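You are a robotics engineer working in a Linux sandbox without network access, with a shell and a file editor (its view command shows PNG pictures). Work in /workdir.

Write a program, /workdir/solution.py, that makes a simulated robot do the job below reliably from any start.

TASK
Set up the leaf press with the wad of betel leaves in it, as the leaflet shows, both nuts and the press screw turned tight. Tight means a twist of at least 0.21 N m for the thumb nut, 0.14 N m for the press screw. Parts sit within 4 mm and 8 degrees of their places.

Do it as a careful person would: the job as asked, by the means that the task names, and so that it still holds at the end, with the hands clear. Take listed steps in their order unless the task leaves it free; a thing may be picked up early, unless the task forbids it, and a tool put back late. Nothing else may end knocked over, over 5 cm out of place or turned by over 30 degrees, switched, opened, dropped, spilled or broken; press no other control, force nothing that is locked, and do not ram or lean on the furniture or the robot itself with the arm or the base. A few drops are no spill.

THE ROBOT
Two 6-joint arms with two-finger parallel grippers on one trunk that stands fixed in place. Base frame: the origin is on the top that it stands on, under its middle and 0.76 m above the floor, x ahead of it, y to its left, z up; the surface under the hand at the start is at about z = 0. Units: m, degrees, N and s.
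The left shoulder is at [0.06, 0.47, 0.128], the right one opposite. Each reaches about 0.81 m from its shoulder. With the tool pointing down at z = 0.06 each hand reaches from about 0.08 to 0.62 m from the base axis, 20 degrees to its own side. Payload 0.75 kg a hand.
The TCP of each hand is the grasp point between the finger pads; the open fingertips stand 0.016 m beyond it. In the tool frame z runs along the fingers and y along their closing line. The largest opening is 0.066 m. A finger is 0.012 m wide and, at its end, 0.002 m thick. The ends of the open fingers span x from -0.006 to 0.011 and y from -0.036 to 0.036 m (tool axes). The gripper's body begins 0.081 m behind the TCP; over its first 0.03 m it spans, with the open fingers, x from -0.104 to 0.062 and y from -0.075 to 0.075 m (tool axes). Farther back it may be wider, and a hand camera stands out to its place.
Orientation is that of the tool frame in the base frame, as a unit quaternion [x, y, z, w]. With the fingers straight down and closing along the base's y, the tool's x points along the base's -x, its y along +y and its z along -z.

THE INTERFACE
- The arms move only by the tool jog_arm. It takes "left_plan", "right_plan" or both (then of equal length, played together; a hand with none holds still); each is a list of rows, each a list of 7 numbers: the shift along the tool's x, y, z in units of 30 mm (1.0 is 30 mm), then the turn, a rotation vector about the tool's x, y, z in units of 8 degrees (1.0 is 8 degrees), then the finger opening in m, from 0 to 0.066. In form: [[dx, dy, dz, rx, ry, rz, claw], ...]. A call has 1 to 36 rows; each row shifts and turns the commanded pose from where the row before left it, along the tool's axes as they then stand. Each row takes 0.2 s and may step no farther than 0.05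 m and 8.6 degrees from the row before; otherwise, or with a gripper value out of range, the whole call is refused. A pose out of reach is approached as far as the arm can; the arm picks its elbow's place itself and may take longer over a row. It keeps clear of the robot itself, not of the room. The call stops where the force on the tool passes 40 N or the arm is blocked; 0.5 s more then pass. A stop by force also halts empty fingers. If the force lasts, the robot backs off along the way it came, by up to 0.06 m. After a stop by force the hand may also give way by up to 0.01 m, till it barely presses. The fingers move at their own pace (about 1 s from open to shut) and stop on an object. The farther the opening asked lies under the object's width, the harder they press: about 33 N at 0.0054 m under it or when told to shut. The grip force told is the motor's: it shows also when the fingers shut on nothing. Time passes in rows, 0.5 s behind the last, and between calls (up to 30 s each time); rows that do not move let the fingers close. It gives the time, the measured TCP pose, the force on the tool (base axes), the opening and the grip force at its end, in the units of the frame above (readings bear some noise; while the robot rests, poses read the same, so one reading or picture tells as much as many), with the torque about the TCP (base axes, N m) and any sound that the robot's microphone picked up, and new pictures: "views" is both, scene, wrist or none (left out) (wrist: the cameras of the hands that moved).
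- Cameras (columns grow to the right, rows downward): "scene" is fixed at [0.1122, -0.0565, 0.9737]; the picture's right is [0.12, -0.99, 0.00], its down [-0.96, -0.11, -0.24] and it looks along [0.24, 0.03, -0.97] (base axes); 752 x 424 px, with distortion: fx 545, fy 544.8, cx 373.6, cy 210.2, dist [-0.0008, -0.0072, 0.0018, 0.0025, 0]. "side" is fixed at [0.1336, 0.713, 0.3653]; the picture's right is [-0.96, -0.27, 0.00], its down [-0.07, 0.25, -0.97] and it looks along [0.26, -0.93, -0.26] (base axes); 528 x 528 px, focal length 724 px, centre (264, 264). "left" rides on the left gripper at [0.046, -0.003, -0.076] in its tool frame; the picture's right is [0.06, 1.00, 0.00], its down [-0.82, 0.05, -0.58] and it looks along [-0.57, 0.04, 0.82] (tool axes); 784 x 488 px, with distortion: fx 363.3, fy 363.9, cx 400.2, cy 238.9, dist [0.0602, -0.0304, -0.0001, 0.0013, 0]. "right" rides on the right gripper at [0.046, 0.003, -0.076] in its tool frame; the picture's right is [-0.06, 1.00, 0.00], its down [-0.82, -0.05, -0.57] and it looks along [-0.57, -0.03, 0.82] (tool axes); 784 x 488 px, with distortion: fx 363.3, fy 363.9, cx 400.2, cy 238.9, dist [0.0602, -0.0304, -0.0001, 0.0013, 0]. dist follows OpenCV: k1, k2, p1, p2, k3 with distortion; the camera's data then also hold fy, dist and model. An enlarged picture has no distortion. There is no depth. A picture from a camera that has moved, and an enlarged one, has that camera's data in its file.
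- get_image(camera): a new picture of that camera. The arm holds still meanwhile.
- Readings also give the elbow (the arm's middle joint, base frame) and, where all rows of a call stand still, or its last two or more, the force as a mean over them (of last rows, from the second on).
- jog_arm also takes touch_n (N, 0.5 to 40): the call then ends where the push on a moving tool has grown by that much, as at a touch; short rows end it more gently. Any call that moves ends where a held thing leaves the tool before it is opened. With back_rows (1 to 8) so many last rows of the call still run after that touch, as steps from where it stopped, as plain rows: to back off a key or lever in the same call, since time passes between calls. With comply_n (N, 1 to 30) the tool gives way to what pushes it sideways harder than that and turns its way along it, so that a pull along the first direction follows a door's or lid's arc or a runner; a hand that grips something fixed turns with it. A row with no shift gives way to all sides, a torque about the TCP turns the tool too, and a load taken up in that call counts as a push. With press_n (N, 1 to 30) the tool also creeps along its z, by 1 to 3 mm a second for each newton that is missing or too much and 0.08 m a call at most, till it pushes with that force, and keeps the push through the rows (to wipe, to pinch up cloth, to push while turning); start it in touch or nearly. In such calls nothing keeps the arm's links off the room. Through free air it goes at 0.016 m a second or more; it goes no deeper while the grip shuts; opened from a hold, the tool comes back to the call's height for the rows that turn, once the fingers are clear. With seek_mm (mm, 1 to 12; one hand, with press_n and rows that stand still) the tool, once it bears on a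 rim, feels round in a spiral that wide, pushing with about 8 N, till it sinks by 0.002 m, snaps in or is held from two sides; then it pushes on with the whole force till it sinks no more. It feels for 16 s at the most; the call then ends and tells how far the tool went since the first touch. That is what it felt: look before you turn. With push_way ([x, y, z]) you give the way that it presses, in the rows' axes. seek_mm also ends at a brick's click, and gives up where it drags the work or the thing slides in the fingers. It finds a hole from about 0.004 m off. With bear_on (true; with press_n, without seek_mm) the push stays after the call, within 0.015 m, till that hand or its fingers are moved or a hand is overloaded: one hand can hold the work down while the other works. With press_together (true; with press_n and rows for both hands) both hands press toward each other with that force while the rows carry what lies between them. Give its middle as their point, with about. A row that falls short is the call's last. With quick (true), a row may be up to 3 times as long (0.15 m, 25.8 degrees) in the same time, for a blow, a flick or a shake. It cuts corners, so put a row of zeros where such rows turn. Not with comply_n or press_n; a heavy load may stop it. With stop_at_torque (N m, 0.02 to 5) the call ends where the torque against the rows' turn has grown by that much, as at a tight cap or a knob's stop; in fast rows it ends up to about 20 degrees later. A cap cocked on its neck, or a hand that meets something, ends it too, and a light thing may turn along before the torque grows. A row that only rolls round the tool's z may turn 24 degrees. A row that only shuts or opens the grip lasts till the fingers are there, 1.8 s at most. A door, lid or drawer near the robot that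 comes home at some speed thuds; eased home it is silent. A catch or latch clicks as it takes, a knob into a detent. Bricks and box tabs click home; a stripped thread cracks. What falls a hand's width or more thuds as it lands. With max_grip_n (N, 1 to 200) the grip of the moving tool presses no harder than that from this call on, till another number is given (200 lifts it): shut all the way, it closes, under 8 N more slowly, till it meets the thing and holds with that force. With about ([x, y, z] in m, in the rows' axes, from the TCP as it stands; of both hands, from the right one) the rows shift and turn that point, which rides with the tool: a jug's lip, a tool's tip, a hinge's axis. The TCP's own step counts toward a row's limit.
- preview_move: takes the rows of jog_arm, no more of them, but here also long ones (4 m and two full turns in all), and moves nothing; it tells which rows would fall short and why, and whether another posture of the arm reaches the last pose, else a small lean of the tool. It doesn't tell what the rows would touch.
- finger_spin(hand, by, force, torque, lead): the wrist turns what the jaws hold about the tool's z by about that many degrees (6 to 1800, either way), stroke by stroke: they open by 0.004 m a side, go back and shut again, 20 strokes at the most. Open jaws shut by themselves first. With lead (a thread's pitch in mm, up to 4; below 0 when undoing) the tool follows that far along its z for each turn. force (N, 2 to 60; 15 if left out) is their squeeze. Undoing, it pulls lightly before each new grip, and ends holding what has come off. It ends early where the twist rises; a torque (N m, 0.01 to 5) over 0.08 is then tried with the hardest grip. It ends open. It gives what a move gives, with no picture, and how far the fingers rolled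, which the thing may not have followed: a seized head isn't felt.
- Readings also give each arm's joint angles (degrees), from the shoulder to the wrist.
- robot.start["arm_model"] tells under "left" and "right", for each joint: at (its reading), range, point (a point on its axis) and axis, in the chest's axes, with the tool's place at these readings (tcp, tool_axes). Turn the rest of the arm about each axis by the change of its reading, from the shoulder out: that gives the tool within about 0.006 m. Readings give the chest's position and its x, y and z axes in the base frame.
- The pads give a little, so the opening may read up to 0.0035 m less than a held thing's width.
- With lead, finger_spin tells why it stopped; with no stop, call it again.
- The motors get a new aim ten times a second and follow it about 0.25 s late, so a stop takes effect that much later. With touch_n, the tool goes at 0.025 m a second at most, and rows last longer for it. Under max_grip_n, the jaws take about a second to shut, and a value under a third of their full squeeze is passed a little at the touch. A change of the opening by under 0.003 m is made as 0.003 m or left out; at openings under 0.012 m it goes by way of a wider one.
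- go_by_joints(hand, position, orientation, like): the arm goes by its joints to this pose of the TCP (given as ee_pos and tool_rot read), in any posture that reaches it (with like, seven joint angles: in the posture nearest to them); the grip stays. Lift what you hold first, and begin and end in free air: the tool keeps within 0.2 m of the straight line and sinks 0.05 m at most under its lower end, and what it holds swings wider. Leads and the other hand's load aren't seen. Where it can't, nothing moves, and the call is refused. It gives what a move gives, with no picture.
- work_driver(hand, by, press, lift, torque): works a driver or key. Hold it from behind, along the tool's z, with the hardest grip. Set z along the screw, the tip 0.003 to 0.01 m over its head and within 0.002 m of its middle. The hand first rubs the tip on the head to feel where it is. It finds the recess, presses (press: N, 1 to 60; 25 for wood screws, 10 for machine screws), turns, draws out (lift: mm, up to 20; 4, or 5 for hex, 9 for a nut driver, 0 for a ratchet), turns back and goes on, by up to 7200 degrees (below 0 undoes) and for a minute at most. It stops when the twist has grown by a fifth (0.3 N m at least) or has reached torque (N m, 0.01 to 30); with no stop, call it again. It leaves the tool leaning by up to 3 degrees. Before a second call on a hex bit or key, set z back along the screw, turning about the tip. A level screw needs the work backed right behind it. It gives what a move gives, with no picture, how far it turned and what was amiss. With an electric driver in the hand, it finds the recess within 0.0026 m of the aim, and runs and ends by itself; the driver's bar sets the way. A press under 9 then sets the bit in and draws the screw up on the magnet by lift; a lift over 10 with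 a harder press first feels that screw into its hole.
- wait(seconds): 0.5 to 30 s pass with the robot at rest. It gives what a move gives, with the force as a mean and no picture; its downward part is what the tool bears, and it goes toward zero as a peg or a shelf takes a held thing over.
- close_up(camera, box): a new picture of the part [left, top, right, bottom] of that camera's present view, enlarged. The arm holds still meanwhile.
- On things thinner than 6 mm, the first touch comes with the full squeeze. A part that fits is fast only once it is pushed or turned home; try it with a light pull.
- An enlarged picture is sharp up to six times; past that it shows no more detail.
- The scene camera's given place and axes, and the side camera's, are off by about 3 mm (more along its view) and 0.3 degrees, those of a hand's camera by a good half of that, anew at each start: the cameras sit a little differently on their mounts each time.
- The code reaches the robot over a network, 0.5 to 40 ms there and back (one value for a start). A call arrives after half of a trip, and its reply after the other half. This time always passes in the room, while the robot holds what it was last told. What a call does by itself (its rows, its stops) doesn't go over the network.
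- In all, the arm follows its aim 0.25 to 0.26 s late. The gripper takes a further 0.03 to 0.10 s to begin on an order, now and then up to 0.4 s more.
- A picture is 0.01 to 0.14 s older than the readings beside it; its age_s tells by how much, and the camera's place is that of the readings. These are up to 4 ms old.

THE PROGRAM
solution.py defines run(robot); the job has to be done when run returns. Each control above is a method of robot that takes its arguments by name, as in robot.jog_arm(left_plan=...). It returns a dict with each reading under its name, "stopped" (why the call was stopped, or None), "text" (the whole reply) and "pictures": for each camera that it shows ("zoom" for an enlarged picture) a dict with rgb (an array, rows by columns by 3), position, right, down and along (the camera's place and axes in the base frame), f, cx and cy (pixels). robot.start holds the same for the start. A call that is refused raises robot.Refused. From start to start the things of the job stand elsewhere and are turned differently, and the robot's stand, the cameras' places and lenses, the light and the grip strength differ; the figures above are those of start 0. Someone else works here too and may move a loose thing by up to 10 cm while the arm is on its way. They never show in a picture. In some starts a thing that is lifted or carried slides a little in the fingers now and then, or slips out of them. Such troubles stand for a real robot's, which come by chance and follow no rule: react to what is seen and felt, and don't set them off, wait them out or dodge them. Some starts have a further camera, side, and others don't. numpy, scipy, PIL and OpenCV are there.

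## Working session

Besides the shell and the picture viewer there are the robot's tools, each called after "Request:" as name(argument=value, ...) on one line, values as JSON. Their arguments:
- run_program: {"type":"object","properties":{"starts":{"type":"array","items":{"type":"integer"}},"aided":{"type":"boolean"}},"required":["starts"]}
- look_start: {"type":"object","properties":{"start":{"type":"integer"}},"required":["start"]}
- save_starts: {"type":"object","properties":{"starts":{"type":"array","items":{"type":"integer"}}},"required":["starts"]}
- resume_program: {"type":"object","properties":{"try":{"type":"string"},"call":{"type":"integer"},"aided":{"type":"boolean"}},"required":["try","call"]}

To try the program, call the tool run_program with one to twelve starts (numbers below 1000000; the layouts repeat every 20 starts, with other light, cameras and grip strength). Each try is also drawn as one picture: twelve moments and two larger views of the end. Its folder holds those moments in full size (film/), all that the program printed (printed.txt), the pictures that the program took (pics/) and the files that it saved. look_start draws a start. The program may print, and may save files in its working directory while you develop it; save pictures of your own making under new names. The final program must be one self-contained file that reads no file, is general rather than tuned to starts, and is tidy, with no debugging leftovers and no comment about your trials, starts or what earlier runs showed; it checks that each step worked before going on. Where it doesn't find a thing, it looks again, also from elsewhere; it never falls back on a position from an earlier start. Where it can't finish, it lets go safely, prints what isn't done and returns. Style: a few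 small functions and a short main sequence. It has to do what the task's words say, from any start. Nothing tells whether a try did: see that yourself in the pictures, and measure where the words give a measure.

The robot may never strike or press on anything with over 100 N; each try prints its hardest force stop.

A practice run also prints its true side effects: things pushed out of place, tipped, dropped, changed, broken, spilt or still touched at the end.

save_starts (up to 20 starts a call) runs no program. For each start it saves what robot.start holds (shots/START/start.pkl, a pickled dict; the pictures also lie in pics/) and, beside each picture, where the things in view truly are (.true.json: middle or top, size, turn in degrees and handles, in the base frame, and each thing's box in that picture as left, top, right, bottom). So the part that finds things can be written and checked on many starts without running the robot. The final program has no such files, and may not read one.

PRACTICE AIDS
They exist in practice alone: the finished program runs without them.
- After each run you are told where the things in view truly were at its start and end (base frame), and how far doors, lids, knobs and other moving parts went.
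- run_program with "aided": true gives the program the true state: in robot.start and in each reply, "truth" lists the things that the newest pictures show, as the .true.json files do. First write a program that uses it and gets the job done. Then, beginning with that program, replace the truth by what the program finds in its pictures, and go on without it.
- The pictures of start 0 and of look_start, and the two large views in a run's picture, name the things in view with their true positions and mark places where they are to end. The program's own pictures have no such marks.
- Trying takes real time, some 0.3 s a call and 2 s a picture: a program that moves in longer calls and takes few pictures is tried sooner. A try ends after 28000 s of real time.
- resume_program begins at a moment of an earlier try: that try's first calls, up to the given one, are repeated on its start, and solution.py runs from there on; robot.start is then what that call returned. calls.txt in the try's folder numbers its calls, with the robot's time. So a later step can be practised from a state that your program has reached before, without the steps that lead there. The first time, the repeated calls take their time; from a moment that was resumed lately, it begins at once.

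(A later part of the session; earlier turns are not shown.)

```bash
cd /workdir; cat src/g_arm.py
```

```text
DOWN = np.diag([-1.0, 1.0, -1.0])
OPEN = 0.066
SAG = np.radians([0, -0.3, 0.1, 0, 0, 0])
FRICTION = np.radians([0.22, 0.6, 0.55, 0.15, 0.25, 0.25])
SLACK = np.radians([0.035, 0.08, 0.1, 0.08, 0.1, 0.2])
PACE = 1 / np.radians([3.5, 3, 5, 7, 7, 8])


class Trouble(Exception):
    """A step didn't work."""


class Moved(Trouble):
    """The frame or a board isn't where it was."""


class Arm:
    """One arm. Poses are true ones in the cloth's frame; the joints' own errors are learnt from the hand's pictures."""

    def __init__(self, robot, side):
        self.robot, self.side = robot, side
        chest = pose(np.array(robot.start["chest axes"], float).T, robot.start["chest position"])
        self.told = self.true = Linkage(apply(chest, robot.start["arm_model"][side]["point"][1]))
        self.doubt = np.diag(np.square([0.02, 0.02, 0.02, 0.06, 0.06, 0.04, 0.01, 0.008, 0.004, 0.006, 0.006, 0.001, 0.001, 0.002]))
        self.claw, self.lead, self.held, self.placed = OPEN, SAG, None, False
        self.take(robot.start)
        self.aim = self.seen_at = self.q
        self.lens = View(robot.start["pictures"][side])
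        self.eye = self.calibrate(self.lens)

    def take(self, reply):
        get = lambda key: reply[f"{self.side}_{key}"]
        self.read = pose(Rotation.from_quat(get("tool_rot")).as_matrix(), get("ee_pos"))
        self.q, self.width, self.reply = self.told.solve(self.read), get("grip_width"), reply
        self.force, self.twist = np.array(get("ft_force")), -self.read[:3, 2] @ get("moment")
        return reply

    @property
    def tool(self):
        return self.true.forward(self.q)

    def calibrate(self, view):
        """The camera's pose on the hand, from the fingers in its picture."""
        view.T = inv(self.read) @ view.told
        fingers = Fingers(self.width)
        tries = [fit(fingers, pose(p=(x, y, 0)), [view], [0.002] * 3 + [0.003] * 3, (0.001, 0.0005, 0.0003, 0.0002), about=np.eye(4))
                 for x in (-0.003, 0, 0.003) for y in (-0.002, 0, 0.002)]
        return inv(max(tries, key=lambda t: t[1])[0]) @ view.T

    def look(self, cloth):
        """A picture of the hand's camera, placed by the cloth in it; the arm learns where it truly is."""
        view = View(self.robot.get_image(camera=self.side)["pictures"][self.side], self.lens.white)
        fingers = Fingers(self.width)
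        for piece in fingers.both(Fingers.WEDGE) + fingers.both(Fingers.ROOT):
            view.cover(piece, 3, self.eye)
        clear = view.free.copy()
        if self.held:
            for piece in self.held.shape.pieces:
                view.cover(apply(self.held.in_hand, piece), 8, self.eye)
        self.placed |= self.learn(cloth, view)
        view.free, view.T = clear, self.tool @ self.eye
        return view

    def learn(self, cloth, view):
        """Corrects the arm's errors by the cloth in the picture, unless that is too little to outweigh what is known."""
        self.doubt[:6, :6] += np.eye(6) * (0.0004 + 0.0006 * np.abs(self.q - self.seen_at).max()) ** 2
        self.seen_at, start = self.q, self.true.errors
        camera = lambda errors: Linkage(self.told.shoulder, errors).forward(self.q) @ self.eye
        J = np.array([gap(camera(start + 1e-5 * e), camera(start)) * 1e5 for e in np.eye(len(start))]).T
        expected = J @ self.doubt @ J.T
        for rough in (False, True)[int(np.trace(expected[:3, :3]) > 0.004 ** 2):]:
            found = cloth.locate(view, camera(start), rough)
            if found:
                T, noise, count = found
                weight, off = np.linalg.inv(expected + noise + np.diag([0.0001] * 3 + [0.0004] * 3) ** 2), gap(T, camera(start))
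                if count >= (25 if rough else 10) and off @ weight @ off < 40 + count:
                    gain, errors = self.doubt @ J.T @ weight, start
                    for _ in range(3):
                        errors = start + gain @ (gap(T, camera(errors)) + J @ (errors - start))
                    self.true, self.doubt = Linkage(self.told.shoulder, errors), self.doubt - gain @ J @ self.doubt
                    return True
        return False

    def rows_to(self, aim):
        """The rows that take the commanded pose to that of these joint angles."""
        start = self.told.forward(self.aim)
        move, self.aim = gap(self.told.forward(aim), start), aim
        n = 1 + int(max(np.linalg.norm(move[:3]) / 0.048, np.degrees(np.linalg.norm(move[3:])) / 8.4))
        axes = [rot(move[3:] * i / n) @ start[:3, :3] for i in range(n)]
        return [[*(move[:3] @ R / n / 0.03), *(np.degrees(move[3:] @ R) / n / 8), self.claw] for R in axes]

    def still(self, n):
        return [[0] * 6 + [self.claw]] * n

    def play(self, rows, may_stop=False, **options):
        """Runs the rows and tells whether they were stopped. Trouble where they shouldn't be, or the part has left the fingers."""
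        for i in range(0, len(rows), 36):
            plan = [[float(v) for v in row] for row in rows[i:i + 36]]
            stopped = self.take(self.robot.jog_arm(**{self.side + "_plan": plan}, **options))["stopped"]
            if stopped or "press_n" in options:
                self.aim, self.lead = self.q, np.zeros(6)
            if self.held and (self.width < 0.004 or "left the tool" in str(stopped)):
                self.held, lost = None, self.held
                raise Trouble(f"the {lost.kind} left the fingers")
            if stopped and not may_stop:
                raise Trouble(stopped)
        return bool(stopped)

    def follow(self, path, rest=1):
        """Goes through these joint angles. Each joint's aim leads it by what its friction holds back,
        and by what it fell short of in the last move."""
        at, short, rows = self.q, self.aim - self.q - self.lead, []
        for q in np.clip(path, *Linkage.LIMITS):
            moves = abs(q - at) > SLACK
            self.lead = np.where(moves, SAG + FRICTION * np.sign(q - at), self.lead)
            at = np.where(moves, q, at)
            rows += self.rows_to(at + self.lead + short)
        self.play(rows + self.still(rest))

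    def roll(self, angle, rest=0, **options):
        """Turns the last joint alone."""
        n = 1 + int(abs(np.degrees(angle)) / 24)
        self.aim = self.aim + angle * np.eye(6)[5]
        return self.play([[0] * 5 + [np.degrees(angle) / n / 8, self.claw]] * n + self.still(rest), **options)

    def go(self, goal, step=0.01):
        """Goes straight to goal, or as far as the arm stretches."""
        start = self.tool
        move = gap(self.toward(start, goal), start)
        n = 1 + int(max(np.linalg.norm(move[:3]) / step, np.linalg.norm(move[3:]) / (8 * step)))
        self.follow([self.true.solve(nudge(start, move * i / n)) for i in range(1, n + 1)])

    def toward(self, start, goal):
        """The last pose on the line from start to goal that the arm reaches."""
        line = (nudge(start, gap(goal, start) * share) for share in np.linspace(1, 0, 11))
        return next((T for T in line if self.strain(T) < np.inf), start)

    def ease(self, goal, way=-UP, point=(0, 0, 0.02), within=1, steer=0.8):
        """Feels its way in small steps till the point of the tool is at its place in goal, or till the hand bears on something.
        Where it arrives too far to the side, it takes a new run-up. Gives how much of the way is left."""
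        free, left, point, run_ups = max(1, -self.force @ way), np.inf, pose(p=point), 2
        for _ in range(25):
            miss, before, push = gap(goal @ point, self.tool @ point), left, -self.force @ way
            left = miss[:3] @ way
            miss[:3] -= way * left
            if 0.0008 < before - left < 1:
                free = (free + push) / 2
            elif push > free + 4.5:
                break
            step = np.clip(0.7 * left, 0.0015, 0.006)
            if left < 0.001:
                if not run_ups or max(np.linalg.norm(miss[:3]), -left / 2) < within:
                    break
                step, run_ups = left - 0.005, run_ups - 1
            self.follow([self.true.solve(nudge(self.tool @ point, steer * miss + np.r_[way * step, 0, 0, 0]) @ inv(point))], 0)
        return left

    def seek(self):
        """Presses down lightly and feels round for the hole."""
        self.play(self.still(4), may_stop=True, press_n=6, seek_mm=4, push_way=[float(v) for v in -self.tool[2, :3]])

    def relax(self):
        """Takes the push off whatever the hand touches."""
        self.lead = SAG
        self.play(self.rows_to(self.q + self.lead))

    def fingers(self, opening, force=None):
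        self.claw = float(np.clip(opening, 0, OPEN))
        self.play(self.still(4), **({"max_grip_n": force} if force else {}))

    @property
    def parking(self):
        return downward(0, (0.25, self.told.shoulder[1], 0.27))

    def cloud(self):
        hand = hand_points(max(self.claw, self.width))
        return np.vstack([hand, apply(self.held.in_hand, self.held.shape.points)]) if self.held else hand

    def strain(self, T):
        """How awkward a pose is for the arm; infinite out of reach."""
        spare = np.degrees(self.true.spare(self.true.solve(T)))
        if (spare < (2, 1, 4, 3, 1, 3)).any():
            return np.inf
        return (np.clip(1 - spare / (20, 10, 35, 20, 12, 25), 0, 1) ** 2).sum() * 2 + 1 + T[2, 2]

    def travel(self, goal, room):
        """Goes to goal by the shortest of some ways that keeps well clear of everything."""
        cloud, start, end = self.cloud(), self.q, self.true.solve(goal)
        raised = lambda q, a: np.clip(q + np.radians(a) * np.array([0, -1, 0.3, 0, 0.7 * np.cos(q[3]), 0]), *Linkage.LIMITS)
        rng = np.random.default_rng(0)
        ways = [[start, raised(start, a), raised(end, b), end] for a in (0, 5, 10, 18, 28) for b in (0, 5, 10, 18, 28)]
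        ways += [[start, raised(start, a), raised((start + end) / 2 + rng.normal(0, 0.3, 6), 20), raised(end, a), end] for a in (0, 5, 12) * 20]
        length = lambda way: np.linalg.norm(np.diff(way, axis=0)[:, :3], axis=1).sum()
        least, best = 25, None
        for way in sorted(ways, key=length):
            path, cost = joint_line(way), length(way)
            for q in np.vstack([np.linspace(a, b, 4)[1:] for a, b in zip([start, *path], path)]):
                if cost > least:
                    break
                cost += room.risk(apply(self.true.forward(q), cloud))
            if cost < least:
                least, best = cost, path
        if best is None:
            raise Trouble(f"the {self.side} arm finds no clear way")
        self.lead = self.aim - self.q
        self.follow(best, 2)


def joint_line(way):
    """Joint angles through these corners, a row's worth apart."""
    return np.vstack([between(a * PACE, b * PACE, 1)[1:] / PACE for a, b in zip(way, way[1:]) if (a != b).any()] or way[-1:])


def close_up(robot, camera, view, point, radius):
    middle = view.project(np.asarray(point, float))
    half = view.K[0, 0] * radius / np.linalg.norm(view.eye - point)
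    size = np.array(view.rgb.shape[1::-1])
    half = np.minimum(max(half, size[1] / 12) * size / size[1], size / 2)
    if np.any(middle < 0) or np.any(middle > size):
        return None
    middle = np.clip(middle, half, size - half)
    box = [int(v) for v in (*(middle - half), *(middle + half))]
    return View(robot.close_up(camera=camera, box=box)["pictures"]["zoom"], view.white)


def downward(yaw, p):
    """The tool pointing down; at yaw 0 its camera looks along the base's x."""
    return pose(rot(UP * yaw) @ DOWN, p)
```

```bash
cd /workdir; cat src/j_job.py
```

```text
STROKE = np.radians(142)
WRIST_FRICTION = 0.14
ON_THREAD = np.array([0.002, 0.002, 0.001, 0.01, 0.01, 0.01])


def approach(bench, arm, part, grasp, lift=0.03):
    """Brings the open hand up to the part and makes sure that it is still there. Gives the tool's pose for the grasp."""
    bench.use(arm)
    spin, was = best_spin(arm, grasp, bench.room(part), part, lift=lift)[1], part.middle
    tool, arm.claw = spun(part.T, spin) @ grasp.T, GRIPS[part.kind][1]
    arm.travel(arm.toward(tool, backed(tool, 0.035)), bench.room())
    view, others = arm.look(bench.cloth), bench.around(part)
    T, score, sight = best_fit(part.kind, [part.T], [view], others)
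    if score < 0.6 * FOUND[part.kind] or np.linalg.norm(apply(T, part.shape.middle) - was) > 0.005:
        raise Trouble(f"the {part.kind} isn't where it was")
    part.T = refit(part.kind, part.T, part.views + [view], LOOSE, (0.0008, 0.0004, 0.0003), others)[0]
    return spun(part.T, spin) @ grasp.T


def clasp(arm, part, tool):
    """Feels its way to this tool pose and shuts the fingers on the part."""
    width, _, force, _ = GRIPS[part.kind]
    if arm.ease(tool, way=tool[:3, 2], within=0.0013) > 0.003:
        raise Trouble(f"the fingers don't get round the {part.kind}")
    arm.relax()
    arm.fingers(0, force)
    if abs(arm.width - width) > 0.006:
        raise Trouble(f"the fingers missed the {part.kind}")


def pick(bench, part):
    room = bench.room(part)
    part.askew = part.kind == "wad" and np.ptp(room.ground(part.points)) > 0.003
    arm, grasp, _ = route(bench.arms, room, part)
    clasp(arm, part, approach(bench, arm, part, grasp))
    arm.held, part.in_hand, part.T = part, inv(arm.tool) @ part.T, None
    bench.check_hand(carried=False)
    arm.go(lifted(arm.tool, 0.05))


def lower(bench, arm, place):
    """Brings the held part over the place, lines it up by the hand's pictures and lowers it till it bears."""
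    bench.use(arm)
    part = arm.held
    grasp = lambda: Grasp(part.kind, inv(part.in_hand))
    spin = best_spin(arm, grasp(), bench.room(), part, place)[1]
    goal = lambda height: lifted(spun(place.T, spin), height) @ inv(part.in_hand)
    down = lambda height, **how: arm.ease(goal(height), point=part.in_hand[:3, 3], **how) + height
    arm.travel(arm.toward(goal(place.rim), goal(place.rim + 0.028)), bench.room())
    for height, within in ((0.012, 1), (0.003, 0.001 if place.host else 0.003)):
        view = bench.check_hand()
        if place is part.seat and not grasp().may_seat:
            raise Trouble(f"the {part.kind} has slid in the fingers")
        for host in dict.fromkeys([bench.frame, place.host]) if place.host else ():
            if not bench.confirm(host, [view]):
                raise Moved(f"the {host.kind} has moved")
        down(place.rim + height, within=within)
    fall = place.fall(grasp())
    if place.rim - 0.004 > max(fall, 0.003):
        down(place.rim - 0.004)
    blocked = lambda steer: down(fall or -0.004, steer=steer) > max(fall + 0.0025, 0.55 * place.rim)
    if blocked(0.8 if fall else 0.2) and place.host:
        arm.seek()
        if blocked(0):
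            raise Trouble(f"the {part.kind} doesn't go in")


def let_go(arm):
    part = arm.held
    arm.relax()
    arm.held, part.T = None, arm.tool @ part.in_hand
    arm.fingers(arm.width + 0.01)
    arm.go(backed(arm.tool, 0.035))


def put(bench, arm, place):
    part = arm.held
    lower(bench, arm, place)
    let_go(arm)
    part.T = place.T


def wrench(arm, twist):
    """Turns on in small steps with the hardest grip, till the wrist bears well over this twist. False if it doesn't."""
    arm.fingers(0, 200)
    for _ in range(15):
        arm.roll(np.radians(1.5), rest=2)
        if arm.twist > 1.25 * twist + WRIST_FRICTION:
            return True
    return False


def tighten(bench, part):
    """Turns a nut or the screw down its thread, stroke by stroke, till it is tight."""
    room, (_, pitch, twist) = bench.room(part), THREADS[part.kind]
    holds = [(arm, grasp) for grasp in grasps(part.kind) if grasp.lean < 10 for arm in bench.arms]
    efforts = [best_spin(arm, grasp, room, part, lift=0)[0] + grasp.cost for arm, grasp in holds]
    if min(efforts) == np.inf:
        raise Trouble(f"no hand can turn the {part.kind}")
    arm, grasp = holds[np.argmin(efforts)]
    tool = approach(bench, arm, part, grasp, lift=0)
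    tool = spun(tool, -STROKE - arm.true.solve(tool)[5])
    start = part.middle
    for _ in range(14):
        arm.roll(-STROKE - arm.q[5], rest=1)
        view = arm.look(bench.cloth)
        bench.confirm(bench.frame, [view])
        part.T = best_fit(part.kind, [part.T], [view], bench.around(part), ON_THREAD)[0]
        clasp(arm, part, pose(tool[:3, :3], tool[:3, 3] + part.middle - start))
        stopped = arm.roll(2 * STROKE, may_stop=True, stop_at_torque=0.12)
        part.T = lifted(part.T, -pitch * (arm.q[5] + STROKE) / (2 * np.pi))
        tight = stopped and wrench(arm, twist)
        arm.relax()
        arm.fingers(GRIPS[part.kind][1] + 0.002)
        if tight:
            arm.go(backed(arm.tool, 0.035))
            return arm
    raise Trouble(f"the {part.kind} doesn't come tight")


def sits(bench, part, views):
    """Whether these pictures show the part where it belongs in the end."""
    bench.confirm(bench.frame, views)
    home = lifted(part.seat.T, -THREADS.get(part.kind, [0])[0])
    T, score, _ = best_fit(part.kind, [home], views, bench.around(part))
    off = gap(T, home)
    part.seated = score > 0.7 * FOUND[part.kind] and np.linalg.norm(off[:3]) < 0.004 and np.linalg.norm(off[3:5]) < 0.12
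    part.T = home if part.seated else part.T
    return part.seated


def move(bench, part):
    """One move of the part toward its seat."""
    if not any(arm.held for arm in bench.arms):
        bench.find(part)
        off = gap(part.T, part.seat.T)
        there = np.linalg.norm(off[:2]) < 0.006 and part.T[2, 2] > 0.95 and -0.025 < off[2] < 0.012
        if there and part.kind in THREADS:
            sits(bench, part, [tighten(bench, part).look(bench.cloth)])
            return
        if there and sits(bench, part, part.views):
            return
        pick(bench, part)
    arm, _, place = route(bench.arms, bench.room(), part)
    put(bench, arm, place)
    if place is part.seat and part.kind not in THREADS:
        sits(bench, part, [arm.look(bench.cloth)])


def back_off(bench):
    """Gets the busy hand clear of whatever it is at, with empty fingers opened."""
    arm = bench.busy
    if arm:
        arm.relax()
        if not arm.held:
            arm.fingers(max(arm.claw, arm.width + 0.01))
        arm.go(lifted(arm.tool, 0.05) if arm.held else backed(arm.tool, 0.05))


def mount(bench, part):
    """Brings the part to its seat, and tries again where a move doesn't work."""
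    troubles, last = [], None
    for _ in range(16):
        try:
            if last:
                back_off(bench)
            if isinstance(last, Moved):
                bench.survey()
            last = None
            move(bench, part)
        except Trouble as trouble:
            last = trouble
            troubles.append(str(trouble))
            if troubles.count(str(trouble)) == 4:
                raise
            print(f"Trying again: {trouble}.")
        if part.seated:
            return
    raise Trouble(f"the {part.kind} can't be brought to its seat")


def withdraw(bench):
    """Sets down what is held and parks the hands."""
    back_off(bench)
    for arm in bench.arms:
        if arm.held:
            room, grasp = bench.room(), Grasp(arm.held.kind, inv(arm.held.in_hand))
            put(bench, arm, min(stands(room, arm.held.kind), key=lambda place: best_spin(arm, grasp, room, arm.held, place)[0]))
    bench.use(None)


def steps(bench):
    """The parts in the leaflet's order, each with its seat. A nut's and the screw's is the start of the thread."""
    crossbar, basket, beaker, piston, wad, screw, nut, other_nut = bench.parts
    beaker.seat = Place(pose(p=(0, 0, 0.016)), bench.frame, rim=0.005)
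    basket.seat = Place(pose(p=(0, 0, 0.0225)), beaker, rim=0.03)
    wad.seat = Place(pose(p=(0, 0, 0.002)), basket, rim=0.047, floor=0.049)
    piston.seat = Place(pose(p=(0, 0, 0.0197)), basket, rim=0.029)
    crossbar.seat = Place(pose(p=(0, 0, 0.117)), bench.frame, rim=0.026)
    nut.seat = Place(pose(p=(-0.062, 0, 0.134)), bench.frame, rim=0.009)
    other_nut.seat = Place(pose(p=(0.062, 0, 0.134)), bench.frame, rim=0.009)
    screw.seat = Place(pose(p=(0, 0, 0.008)), crossbar, rim=0.006)
    return [beaker, basket, wad, piston, crossbar, nut, other_nut, screw]


def run(robot):
    bench = Bench(robot)
    parts = steps(bench)
    try:
        bench.begin()
        for part in parts:
            mount(bench, part)
    except Trouble as trouble:
        print(f"Stopped: {trouble}. Not done: " + ", ".join(part.kind for part in parts if not part.seated))
    for _ in range(3):
        try:
            return withdraw(bench)
        except Trouble as trouble:
            print(f"The hands aren't parked yet: {trouble}.")
```

```bash
cd /workdir; cat src/h_plan.py src/i_bench.py
```

```text
SPINS = np.radians(np.arange(0, 360, 15))
TIPS = 0.0169
TURNING = (45, -45, 60, -60, 75, -75, 90, -90, 105, -105, 120, -120, 135, -135)
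# kind: its width, the fingers' opening round it, the squeeze, and its grips:
# the height on its axis, how far the finger ends go past that, and the leans of the tool from the axis
GRIPS = {
    "beaker": (0.058, 0.066, 15, [(0.046, 0.008, (0, 15, -15)), (0.026, 0.006, TURNING)]),
    "basket": (0.0486, 0.060, 15, [(0.043, 0.006, (0, 15, -15)), (0.018, 0.006, TURNING[6:]), (0.041, 0.005, TURNING[:6])]),
    "wad": (0.033, 0.048, 4, [(0.011, 0.0035, (0, 15, -15)), (0.009, 0.004, TURNING[:8])]),
    "piston": (0.016, 0.032, 10, [(0.039, 0.007, (0, 15, -15, 30, -30)), (0.027, 0.005, TURNING)]),
    "crossbar": (0.030, 0.042, 30, [(0.0055, 0.0025, (0, 15, -15, 25, -25))]),
    "nut": (0.027, 0.039, 15, [(0.009, 0.005, (0, 6, -6, 20, -20, 35, -35)), (0.009, 0.004, TURNING)]),
    "screw": (0.040, 0.056, 30, [(0.054, 0.010, (0, 6, -6, 20, -20)), (0.054, 0.008, TURNING)]),
}
# kind: how far it goes down its thread, the thread's pitch, and the twist that is asked for
THREADS = {"nut": (0.0065, 0.00125, 0.21), "screw": (0.018, 0.003, 0.14)}


def spun(T, angle):
    return T @ pose(turn_z(angle))


def lifted(T, height):
    return pose(T[:3, :3], T[:3, 3] + UP * height)


def backed(T, distance):
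    return T @ pose(p=(0, 0, -distance))


class Thing:
    """T: its pose, None while it is held or not found. views: the hand's pictures that last showed it.
    not_at: spots where it was looked for in vain. askew: it may lie tilted without showing it."""

    def __init__(self, kind):
        self.kind, self.shape = kind, SHAPES[kind]
        self.T = self.in_hand = self.seat = None
        self.views, self.not_at, self.seated, self.askew = [], [], False, False

    @property
    def points(self):
        return apply(self.T, self.shape.points)

    @property
    def middle(self):
        return apply(self.T, self.shape.middle)

    def spins(self, T):
        """The turns about its own axis that leave the part at T as it is, the first with its y axis level."""
        if self.kind == "crossbar":
            return np.array([0, np.pi])
        return np.arctan2(T[2, 1], T[2, 0]) + (SPINS if abs(T[2, 2]) > 0.5 else SPINS[::12])


class Place:
    """A pose for a part, on a host or on the table. rim: how high over it the part may meet an edge.
    floor: how high over it the finger ends have to stay."""

    def __init__(self, local, host=None, rim=0.0, floor=-1.0):
        self.local, self.host, self.rim, self.floor = local, host, rim, floor

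    @property
    def T(self):
        return self.host.T @ self.local if self.host else self.local

    def fall(self, grasp):
        """From how high a part in this grasp has to be let go."""
        return max(0.006 * grasp.rolled, self.floor - apply(grasp.T, grasp.hand)[:, 2].min())


class Grasp:
    """The tool's pose T in a part's frame, the hand's points as it opens there, and what speaks against this grasp."""

    def __init__(self, kind, T, cost=0):
        self.T, self.cost, self.hand = T, cost, hand_points(GRIPS[kind][1])
        self.lean, self.rolled = np.degrees(np.arccos(np.clip(-T[2, 2], -1, 1))), abs(T[2, 1]) > 0.14
        self.may_seat = not self.rolled and self.lean < (100 if kind in THREADS else 35)


def grasps(kind):
    """The tool leans about its closing line and, to take a bar that lies askew by its edges, rolls.
    Low parts may be taken less deep, and the bar off its middle."""
    ways = [(0, height, depth, lean, 0) for height, depth, leans in GRIPS[kind][3] for lean in leans]
    if kind == "crossbar":
        ways += [(0, 0.0055, 0.0045, 0, roll) for roll in (12, -12, 20, -20, 30, -30)]
        ways = [(x, *way[1:]) for way in ways for x in (0, 0.02, -0.02)]
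    return [Grasp(kind, pose(rot([np.radians(roll), 0, 0]) @ turn_y(np.radians(lean)) @ DOWN, (x, 0, height))
                  @ pose(p=(-0.0005 if kind in THREADS and abs(lean) < 10 else -0.003, 0, depth - less - TIPS)),
                  40 * abs(x) + 400 * less + 0.3 * (0 < abs(lean) < 10))
            for x, height, depth, lean, roll in ways for less in (0, 0.0025)[:1 + (kind in ("crossbar", "nut"))]]


def effort(arm, room, hand, tool, lift):
    """How hard it is to work at this tool pose, and to leave it backward or upward; infinite where it can't be done."""
    cost = arm.strain(tool)
    if cost == np.inf or arm.strain(backed(tool, 0.015)) == np.inf:
        return np.inf
    P = apply(tool, hand)
    margin = min(room.clearance(P), room.clearance(P - 0.02 * tool[:3, 2]))
    return max(cost, arm.strain(lifted(tool, lift))) + (np.inf, 2.5, 0.8, 0.2, 0)[margin] + 25 * room.trespass(P)


def best_spin(arm, grasp, room, thing, place=None, lift=0.03):
    """The effort of taking the part with this grasp, or of leaving it at the place, and the part's easiest turn for that."""
    if place is thing.seat and not grasp.may_seat:
        return np.inf, 0
    T, lift = (lifted(place.T, place.fall(grasp)), max(0, place.rim - place.fall(grasp)) + 0.012) if place else (thing.T, lift)
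    tools = [(spun(T, angle) @ grasp.T, angle) for angle in thing.spins(T)]
    return min((effort(arm, room, grasp.hand, tool, lift) + 0.05 * abs(arm.true.solve(tool) - arm.q).max(), angle) for tool, angle in tools)


def stands(room, kind):
    """Free level places to set a part down on, upright and lying, the roomiest first."""
    tall = cv2.distanceTransform((room.height < 0.01).astype(np.uint8), cv2.DIST_L2, 3) * room.STEP
    spots = np.array([(x, y, 0) for x in np.arange(0.1, room.far - 0.03, 0.015) for y in np.arange(room.sides[0] + 0.04, room.sides[1] - 0.04, 0.015)])
    spots = spots[np.argsort(0.15 * abs(spots[:, 1]) - np.minimum(tall[room.cells(spots)], 0.09))]
    stances = [(0, yaw) for yaw in (SPINS[:12:3] if kind == "crossbar" else SPINS[:int(kind != "screw")])]
    stances += [(LOOKS[kind][3][0], yaw) for yaw in SPINS[::3] if kind != "crossbar"]
    places = []
    for angle, yaw in stances:
        T, taken = resting(kind, angle, yaw, np.zeros(3)), []
        P = apply(T, SHAPES[kind].points[::3])
        for spot in spots:
            if len(taken) < (4 if angle or kind == "crossbar" else 8) and all(np.linalg.norm(spot - other) > 0.08 for other in taken):
                low, high = room.ground(P * 1.15 + spot)
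                if high < min(0.009, low + 0.001) and room.clearance(P + spot + UP * 0.012) == 4:
                    taken.append(spot)
                    places.append(Place(pose(T[:3, :3], T[:3, 3] + spot + UP * high)))
    return places


def route(arms, room, thing):
    """The first move of the easiest way for the part to its seat, straight or with new grasps at stops on the table:
    the arm, its grasp, and the place to bring the part to."""
    efforts = lambda holds, places: np.array([[best_spin(*hold, room, thing, place)[0] for hold in holds] for place in places])
    holds = [(arm, grasp) for grasp in grasps(thing.kind) for arm in arms]
    first = [(arm, Grasp(thing.kind, inv(thing.in_hand))) for arm in arms if arm.held] or holds
    costs = np.array([grasp.cost for _, grasp in holds])
    taking = efforts(holds, [None])[0] + costs if first is holds else 0
    places = [thing.seat]
    total = taking + efforts(first, places)
    if total.min() > 2.5 or thing.askew:
        places += stands(room, thing.kind)
        table = efforts(holds, places)
        hops = (table[:, None] + table[None] + costs).min(axis=2) + 2
        onward = np.r_[0, hops[1:, 0]]
        for _ in range(2):
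            onward = np.minimum(onward, (hops + onward).min(axis=1))
        total = taking + (table if first is holds else efforts(first, places)) + onward[:, None]
        total[0] += 50 * thing.askew
    if total.min() == np.inf:
        raise Trouble(f"no way to bring the {thing.kind} to its place")
    place, hold = np.unravel_index(total.argmin(), total.shape)
    return *first[hold], places[place]


def viewpoint(arm, room, point, distance, unlike=()):
    """A clear tool pose from which the hand's camera sees the point, from another side than the views in unlike."""
    options, cloud = [], arm.cloud()
    for yaw in SPINS:
        for far, lean in ((1, 0), (1, -0.3), (1, 0.3), (1.15, 0.15), (1.3, 0), (1.3, 0.35), (1.7, 0), (1.7, 0.35), (1.7, -0.35)):
            R = turn_z(yaw) @ turn_y(-lean) @ DOWN
            way = R @ arm.eye[:3, 2]
            T = pose(R, point - way * distance * far - R @ arm.eye[:3, 3])
            same = max([way @ unit(point - view.eye) for view in unlike], default=0)
            cost = arm.strain(T) + 2 * far + 0.2 * abs(arm.true.solve(T) - arm.q).max() + 15 * max(0, same - 0.85)
            options.append((cost, len(options), T))
    for cost, _, T in sorted(options):
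        P = apply(T, cloud)
        if cost < np.inf and P[:, 2].min() > 0.068 and room.clearance(P, 0.025) == 4 and room.in_sight(apply(T, arm.eye[:3, 3]), point):
            return T
    return None
FOUND = {"blue board": 0.22, "teal board": 0.22, "frame": 0.22, "crossbar": 0.3, "basket": 0.28, "beaker": 0.25, "piston": 0.27,
         "wad": 0.2, "screw": 0.22, "nut": 0.46}
SLEEVE = (0.075, 0, 0.034)
GRIPPED = np.array([0.002, 0.002, 0.0001, 0.02, 0.02, 0.03])
SLID = np.array([0.003, 0.001, 0.003, 0.03, 0.12, 0.03])


def near(spot, reach):
    return lambda P: np.linalg.norm(P[..., :2] - spot[:2], axis=-1) < reach


class Bench:
    """The robot at its table, and what it knows of the things there. One arm is busy at a time; the other is parked."""

    def __init__(self, robot):
        self.robot, self.arms = robot, [Arm(robot, side) for side in ("left", "right")]
        self.boards = [Thing("blue board"), Thing("teal board")]
        self.frame = Thing("frame")
        self.parts = [Thing(kind) for kind in ("crossbar", "basket", "beaker", "piston", "wad", "screw", "nut", "nut")]
        self.busy = self.scene = self.before = self.cloth = None

    def known(self, without=None):
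        return [thing for thing in [*self.boards, self.frame, *self.parts] if thing.T is not None and thing is not without]

    def room(self, without=None):
        return Room(self.known(without))

    def around(self, thing):
        """The shapes and poses of what may hide the thing."""
        others = [(other.shape, other.T) for other in self.known(thing) if other not in self.boards]
        return others + [(arm.held.shape, arm.tool @ arm.held.in_hand) for arm in self.arms if arm.held]

    def shift(self, thing, T):
        """Notes a new pose; what is seated goes along with the frame."""
        for part in self.parts:
            if part.seated and thing is self.frame:
                part.T = T @ inv(thing.T) @ part.T
        thing.T = T

    def begin(self):
        for arm in self.arms:
            arm.follow(joint_line([arm.q, arm.true.solve(arm.parking)]))
        self.survey()
        on_board = lambda P: np.any([(abs(apply(inv(board.T), P)[..., :2]) < (0.19, 0.082)).all(axis=-1) for board in self.boards], axis=0)
        for part in self.parts:
            part.T = self.search(part, self.scene, on_board, fallen=False)
        self.cloth = Cloth(self.scene, self.known())

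    def survey(self):
        """Takes the scene camera's pictures with both arms parked, and finds the boards and the frame in them."""
        self.use(None)
        for _ in range(3):
            whole = View(self.robot.get_image(camera="scene")["pictures"]["scene"], self.scene and self.scene[0].white)
            pieces = [close_up(self.robot, "scene", whole, np.array([x, y, 0]), 0.135) for x in (0.2, 0.42) for y in (-0.22, 0, 0.22)]
            self.before, self.scene = self.scene, [whole] + [view for view in pieces if view]
            poses = [find_board(board.kind, self.scene[1:]) for board in self.boards] + [self.search(self.frame, self.scene)]
            if all(T is not None for T in poses):
                break
        else:
            raise Trouble("the frame and the boards aren't to be seen")
        if self.frame.T is not None and poses[2][:3, 0] @ self.frame.T[:3, 0] < 0:
            poses[2] = spun(poses[2], np.pi)
        for thing, T in zip([*self.boards, self.frame], poses):
            self.shift(thing, T)

    def candidates(self, thing, views, where, before=None, fallen=True, count=4):
        """Groups of poses that the thing may have in these pictures from one eye, away from the other parts."""
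        taken = [part.middle for part in self.parts if part.T is not None and thing not in (part, self.frame)] + thing.not_at
        taken += [apply(self.boards[1].T, SLEEVE)] if thing.kind == "nut" else []
        eye = views[0].eye

        def allowed(P):
            rays, ok = unit(P - eye), where(P)
            for spot in taken:
                ok &= rays @ unit(spot - eye) < np.cos(0.016 / np.linalg.norm(spot - eye))
            return ok
        return guesses(thing.kind, views, allowed, count, before, fallen)

    def search(self, thing, views, where=near(UP, 1), before=None, fallen=True, least=0.75):
        """The thing's likeliest pose in these pictures from one eye; None if nothing looks like it."""
        found = [(None, least * FOUND[thing.kind])]
        for tries in self.candidates(thing, views, where, before, fallen):
            sharp = [view for view in views[1:] if view.shows(tries[0][:3, 3], 30)][:1] or views[:1]
            found.append(best_fit(thing.kind, tries, sharp, self.around(thing)))
        return max(found, key=lambda result: result[1])[0]

    def use(self, arm):
        """Parks the other arm. An arm learns from high up where it truly is before it goes near anything."""
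        if self.busy not in (None, arm):
            self.busy.travel(self.busy.parking, self.room())
        self.busy, views = arm, []
        for x in (0.15, 0.3, 0.1, 0.4, 0.2) if arm else ():
            if not arm.placed:
                views += self.look_at(np.array([x, self.frame.T[1, 3], 0]), 0.4, views)
        if arm and not arm.placed:
            raise Trouble(f"the {arm.side} hand's camera finds no bearings")

    def look_at(self, point, distance, unlike=()):
        """The busy hand's picture of the point, in a list that is empty where it can't get one."""
        room = self.room()
        T = viewpoint(self.busy, room, point, distance, unlike)
        if T is None:
            return []
        self.busy.travel(T, room)
        return [self.busy.look(self.cloth)]

    def look_round(self, point, distance, count):
        """Pictures of the point from several sides, by the nearer hand if it can."""
        for arm in sorted(self.arms, key=lambda arm: abs(arm.told.shoulder[1] - point[1]) - 0.12 * (arm is self.busy)):
            self.use(arm)
            views = []
            for _ in range(count):
                views += self.look_at(point, distance, views)
            if views:
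                return views
        return []

    def confirm(self, thing, views):
        """Fits a thing again where it was. False where these pictures should show it there and don't."""
        fixed = thing.seated or thing not in self.parts
        T, score, sight = best_fit(thing.kind, [thing.T], views, self.around(thing), ON_TABLE if fixed else LOOSE)
        if score > FOUND[thing.kind] and sight > 0.3:
            self.shift(thing, T)
        return score > 0.7 * FOUND[thing.kind] or sight < 0.5

    def inspect(self, part):
        """Finds the part's exact pose near where it is thought to be, and checks on its neighbours. False if it isn't there."""
        spot = part.middle
        views, T, score = self.look_round(np.r_[spot[:2], part.points[:, 2].max()], 0.17, 2), None, 0
        if views:
            groups = [[part.T]] + [tries for view in views for tries in self.candidates(part, [view], near(spot, 0.05), count=1)]
            T, score, _ = max((best_fit(part.kind, tries, views, self.around(part)) for tries in groups), key=lambda result: result[1])
        part.T, part.views, part.not_at = (T, views, []) if score > FOUND[part.kind] else (None, [], part.not_at + [spot])
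        for thing in self.known(part) if views else ():
            if not thing.seated and np.linalg.norm(thing.middle - spot) < 0.17 and not self.confirm(thing, views):
                if thing not in self.parts:
                    raise Moved(f"the {thing.kind} has moved")
                T = self.search(thing, views[-1:], near(thing.middle, 0.12), least=1.1)
                thing.T = thing.T if T is None else T
        return part.T is not None

    def sightings(self, part):
        """Poses that the part may have: where it was, where the scene has changed, in its seat, anywhere in the scene
        camera's pictures, and anywhere in those of the hands."""
        yield part.T
        self.survey()
        yield self.search(part, self.scene, before=self.before)
        yield part.seat.T
        for _ in range(3):
            yield self.search(part, self.scene)
        for y in (-0.28, -0.1, 0.1, 0.28):
            for x in (0.15, 0.3, 0.45):
                for view in self.look_round(np.array([x, y, 0]), 0.28, 1):
                    yield self.search(part, [view], least=1)

    def find(self, part):
        """Makes sure of the part's pose."""
        for part.T in self.sightings(part):
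            if part.T is not None and self.inspect(part):
                return
        part.not_at = []
        raise Trouble(f"the {part.kind} isn't to be found")

    def check_hand(self, carried=True):
        """A picture of the busy hand, by which the part's pose in its fingers is fitted anew.
        One picture tells little of the depth, so that is kept unless the part shows to have slid."""
        arm, part = self.busy, self.busy.held
        view = arm.look(self.cloth)
        own = copy.copy(view)
        own.T = arm.eye
        turns = (0,) if part.kind == "wad" else (0, 0.2, -0.2)
        tries = [nudge(part.in_hand, np.array([0, 0, z, 0, a, 0])) for z in (0, 0.004) for a in turns]
        T, score, _ = best_fit(part.kind, tries, [own], spread=SLID)
        seen = [unit(apply(place, part.shape.middle) - own.eye) for place in (T, part.in_hand)]
        if not carried or (np.linalg.norm(seen[0] - seen[1]) < 0.012 and np.linalg.norm(gap(T, part.in_hand)[3:]) < 0.06):
            T, score, _ = best_fit(part.kind, [part.in_hand], [own], spread=GRIPPED)
        if score > 0.5 * FOUND[part.kind]:
            part.in_hand = T
        return view
```

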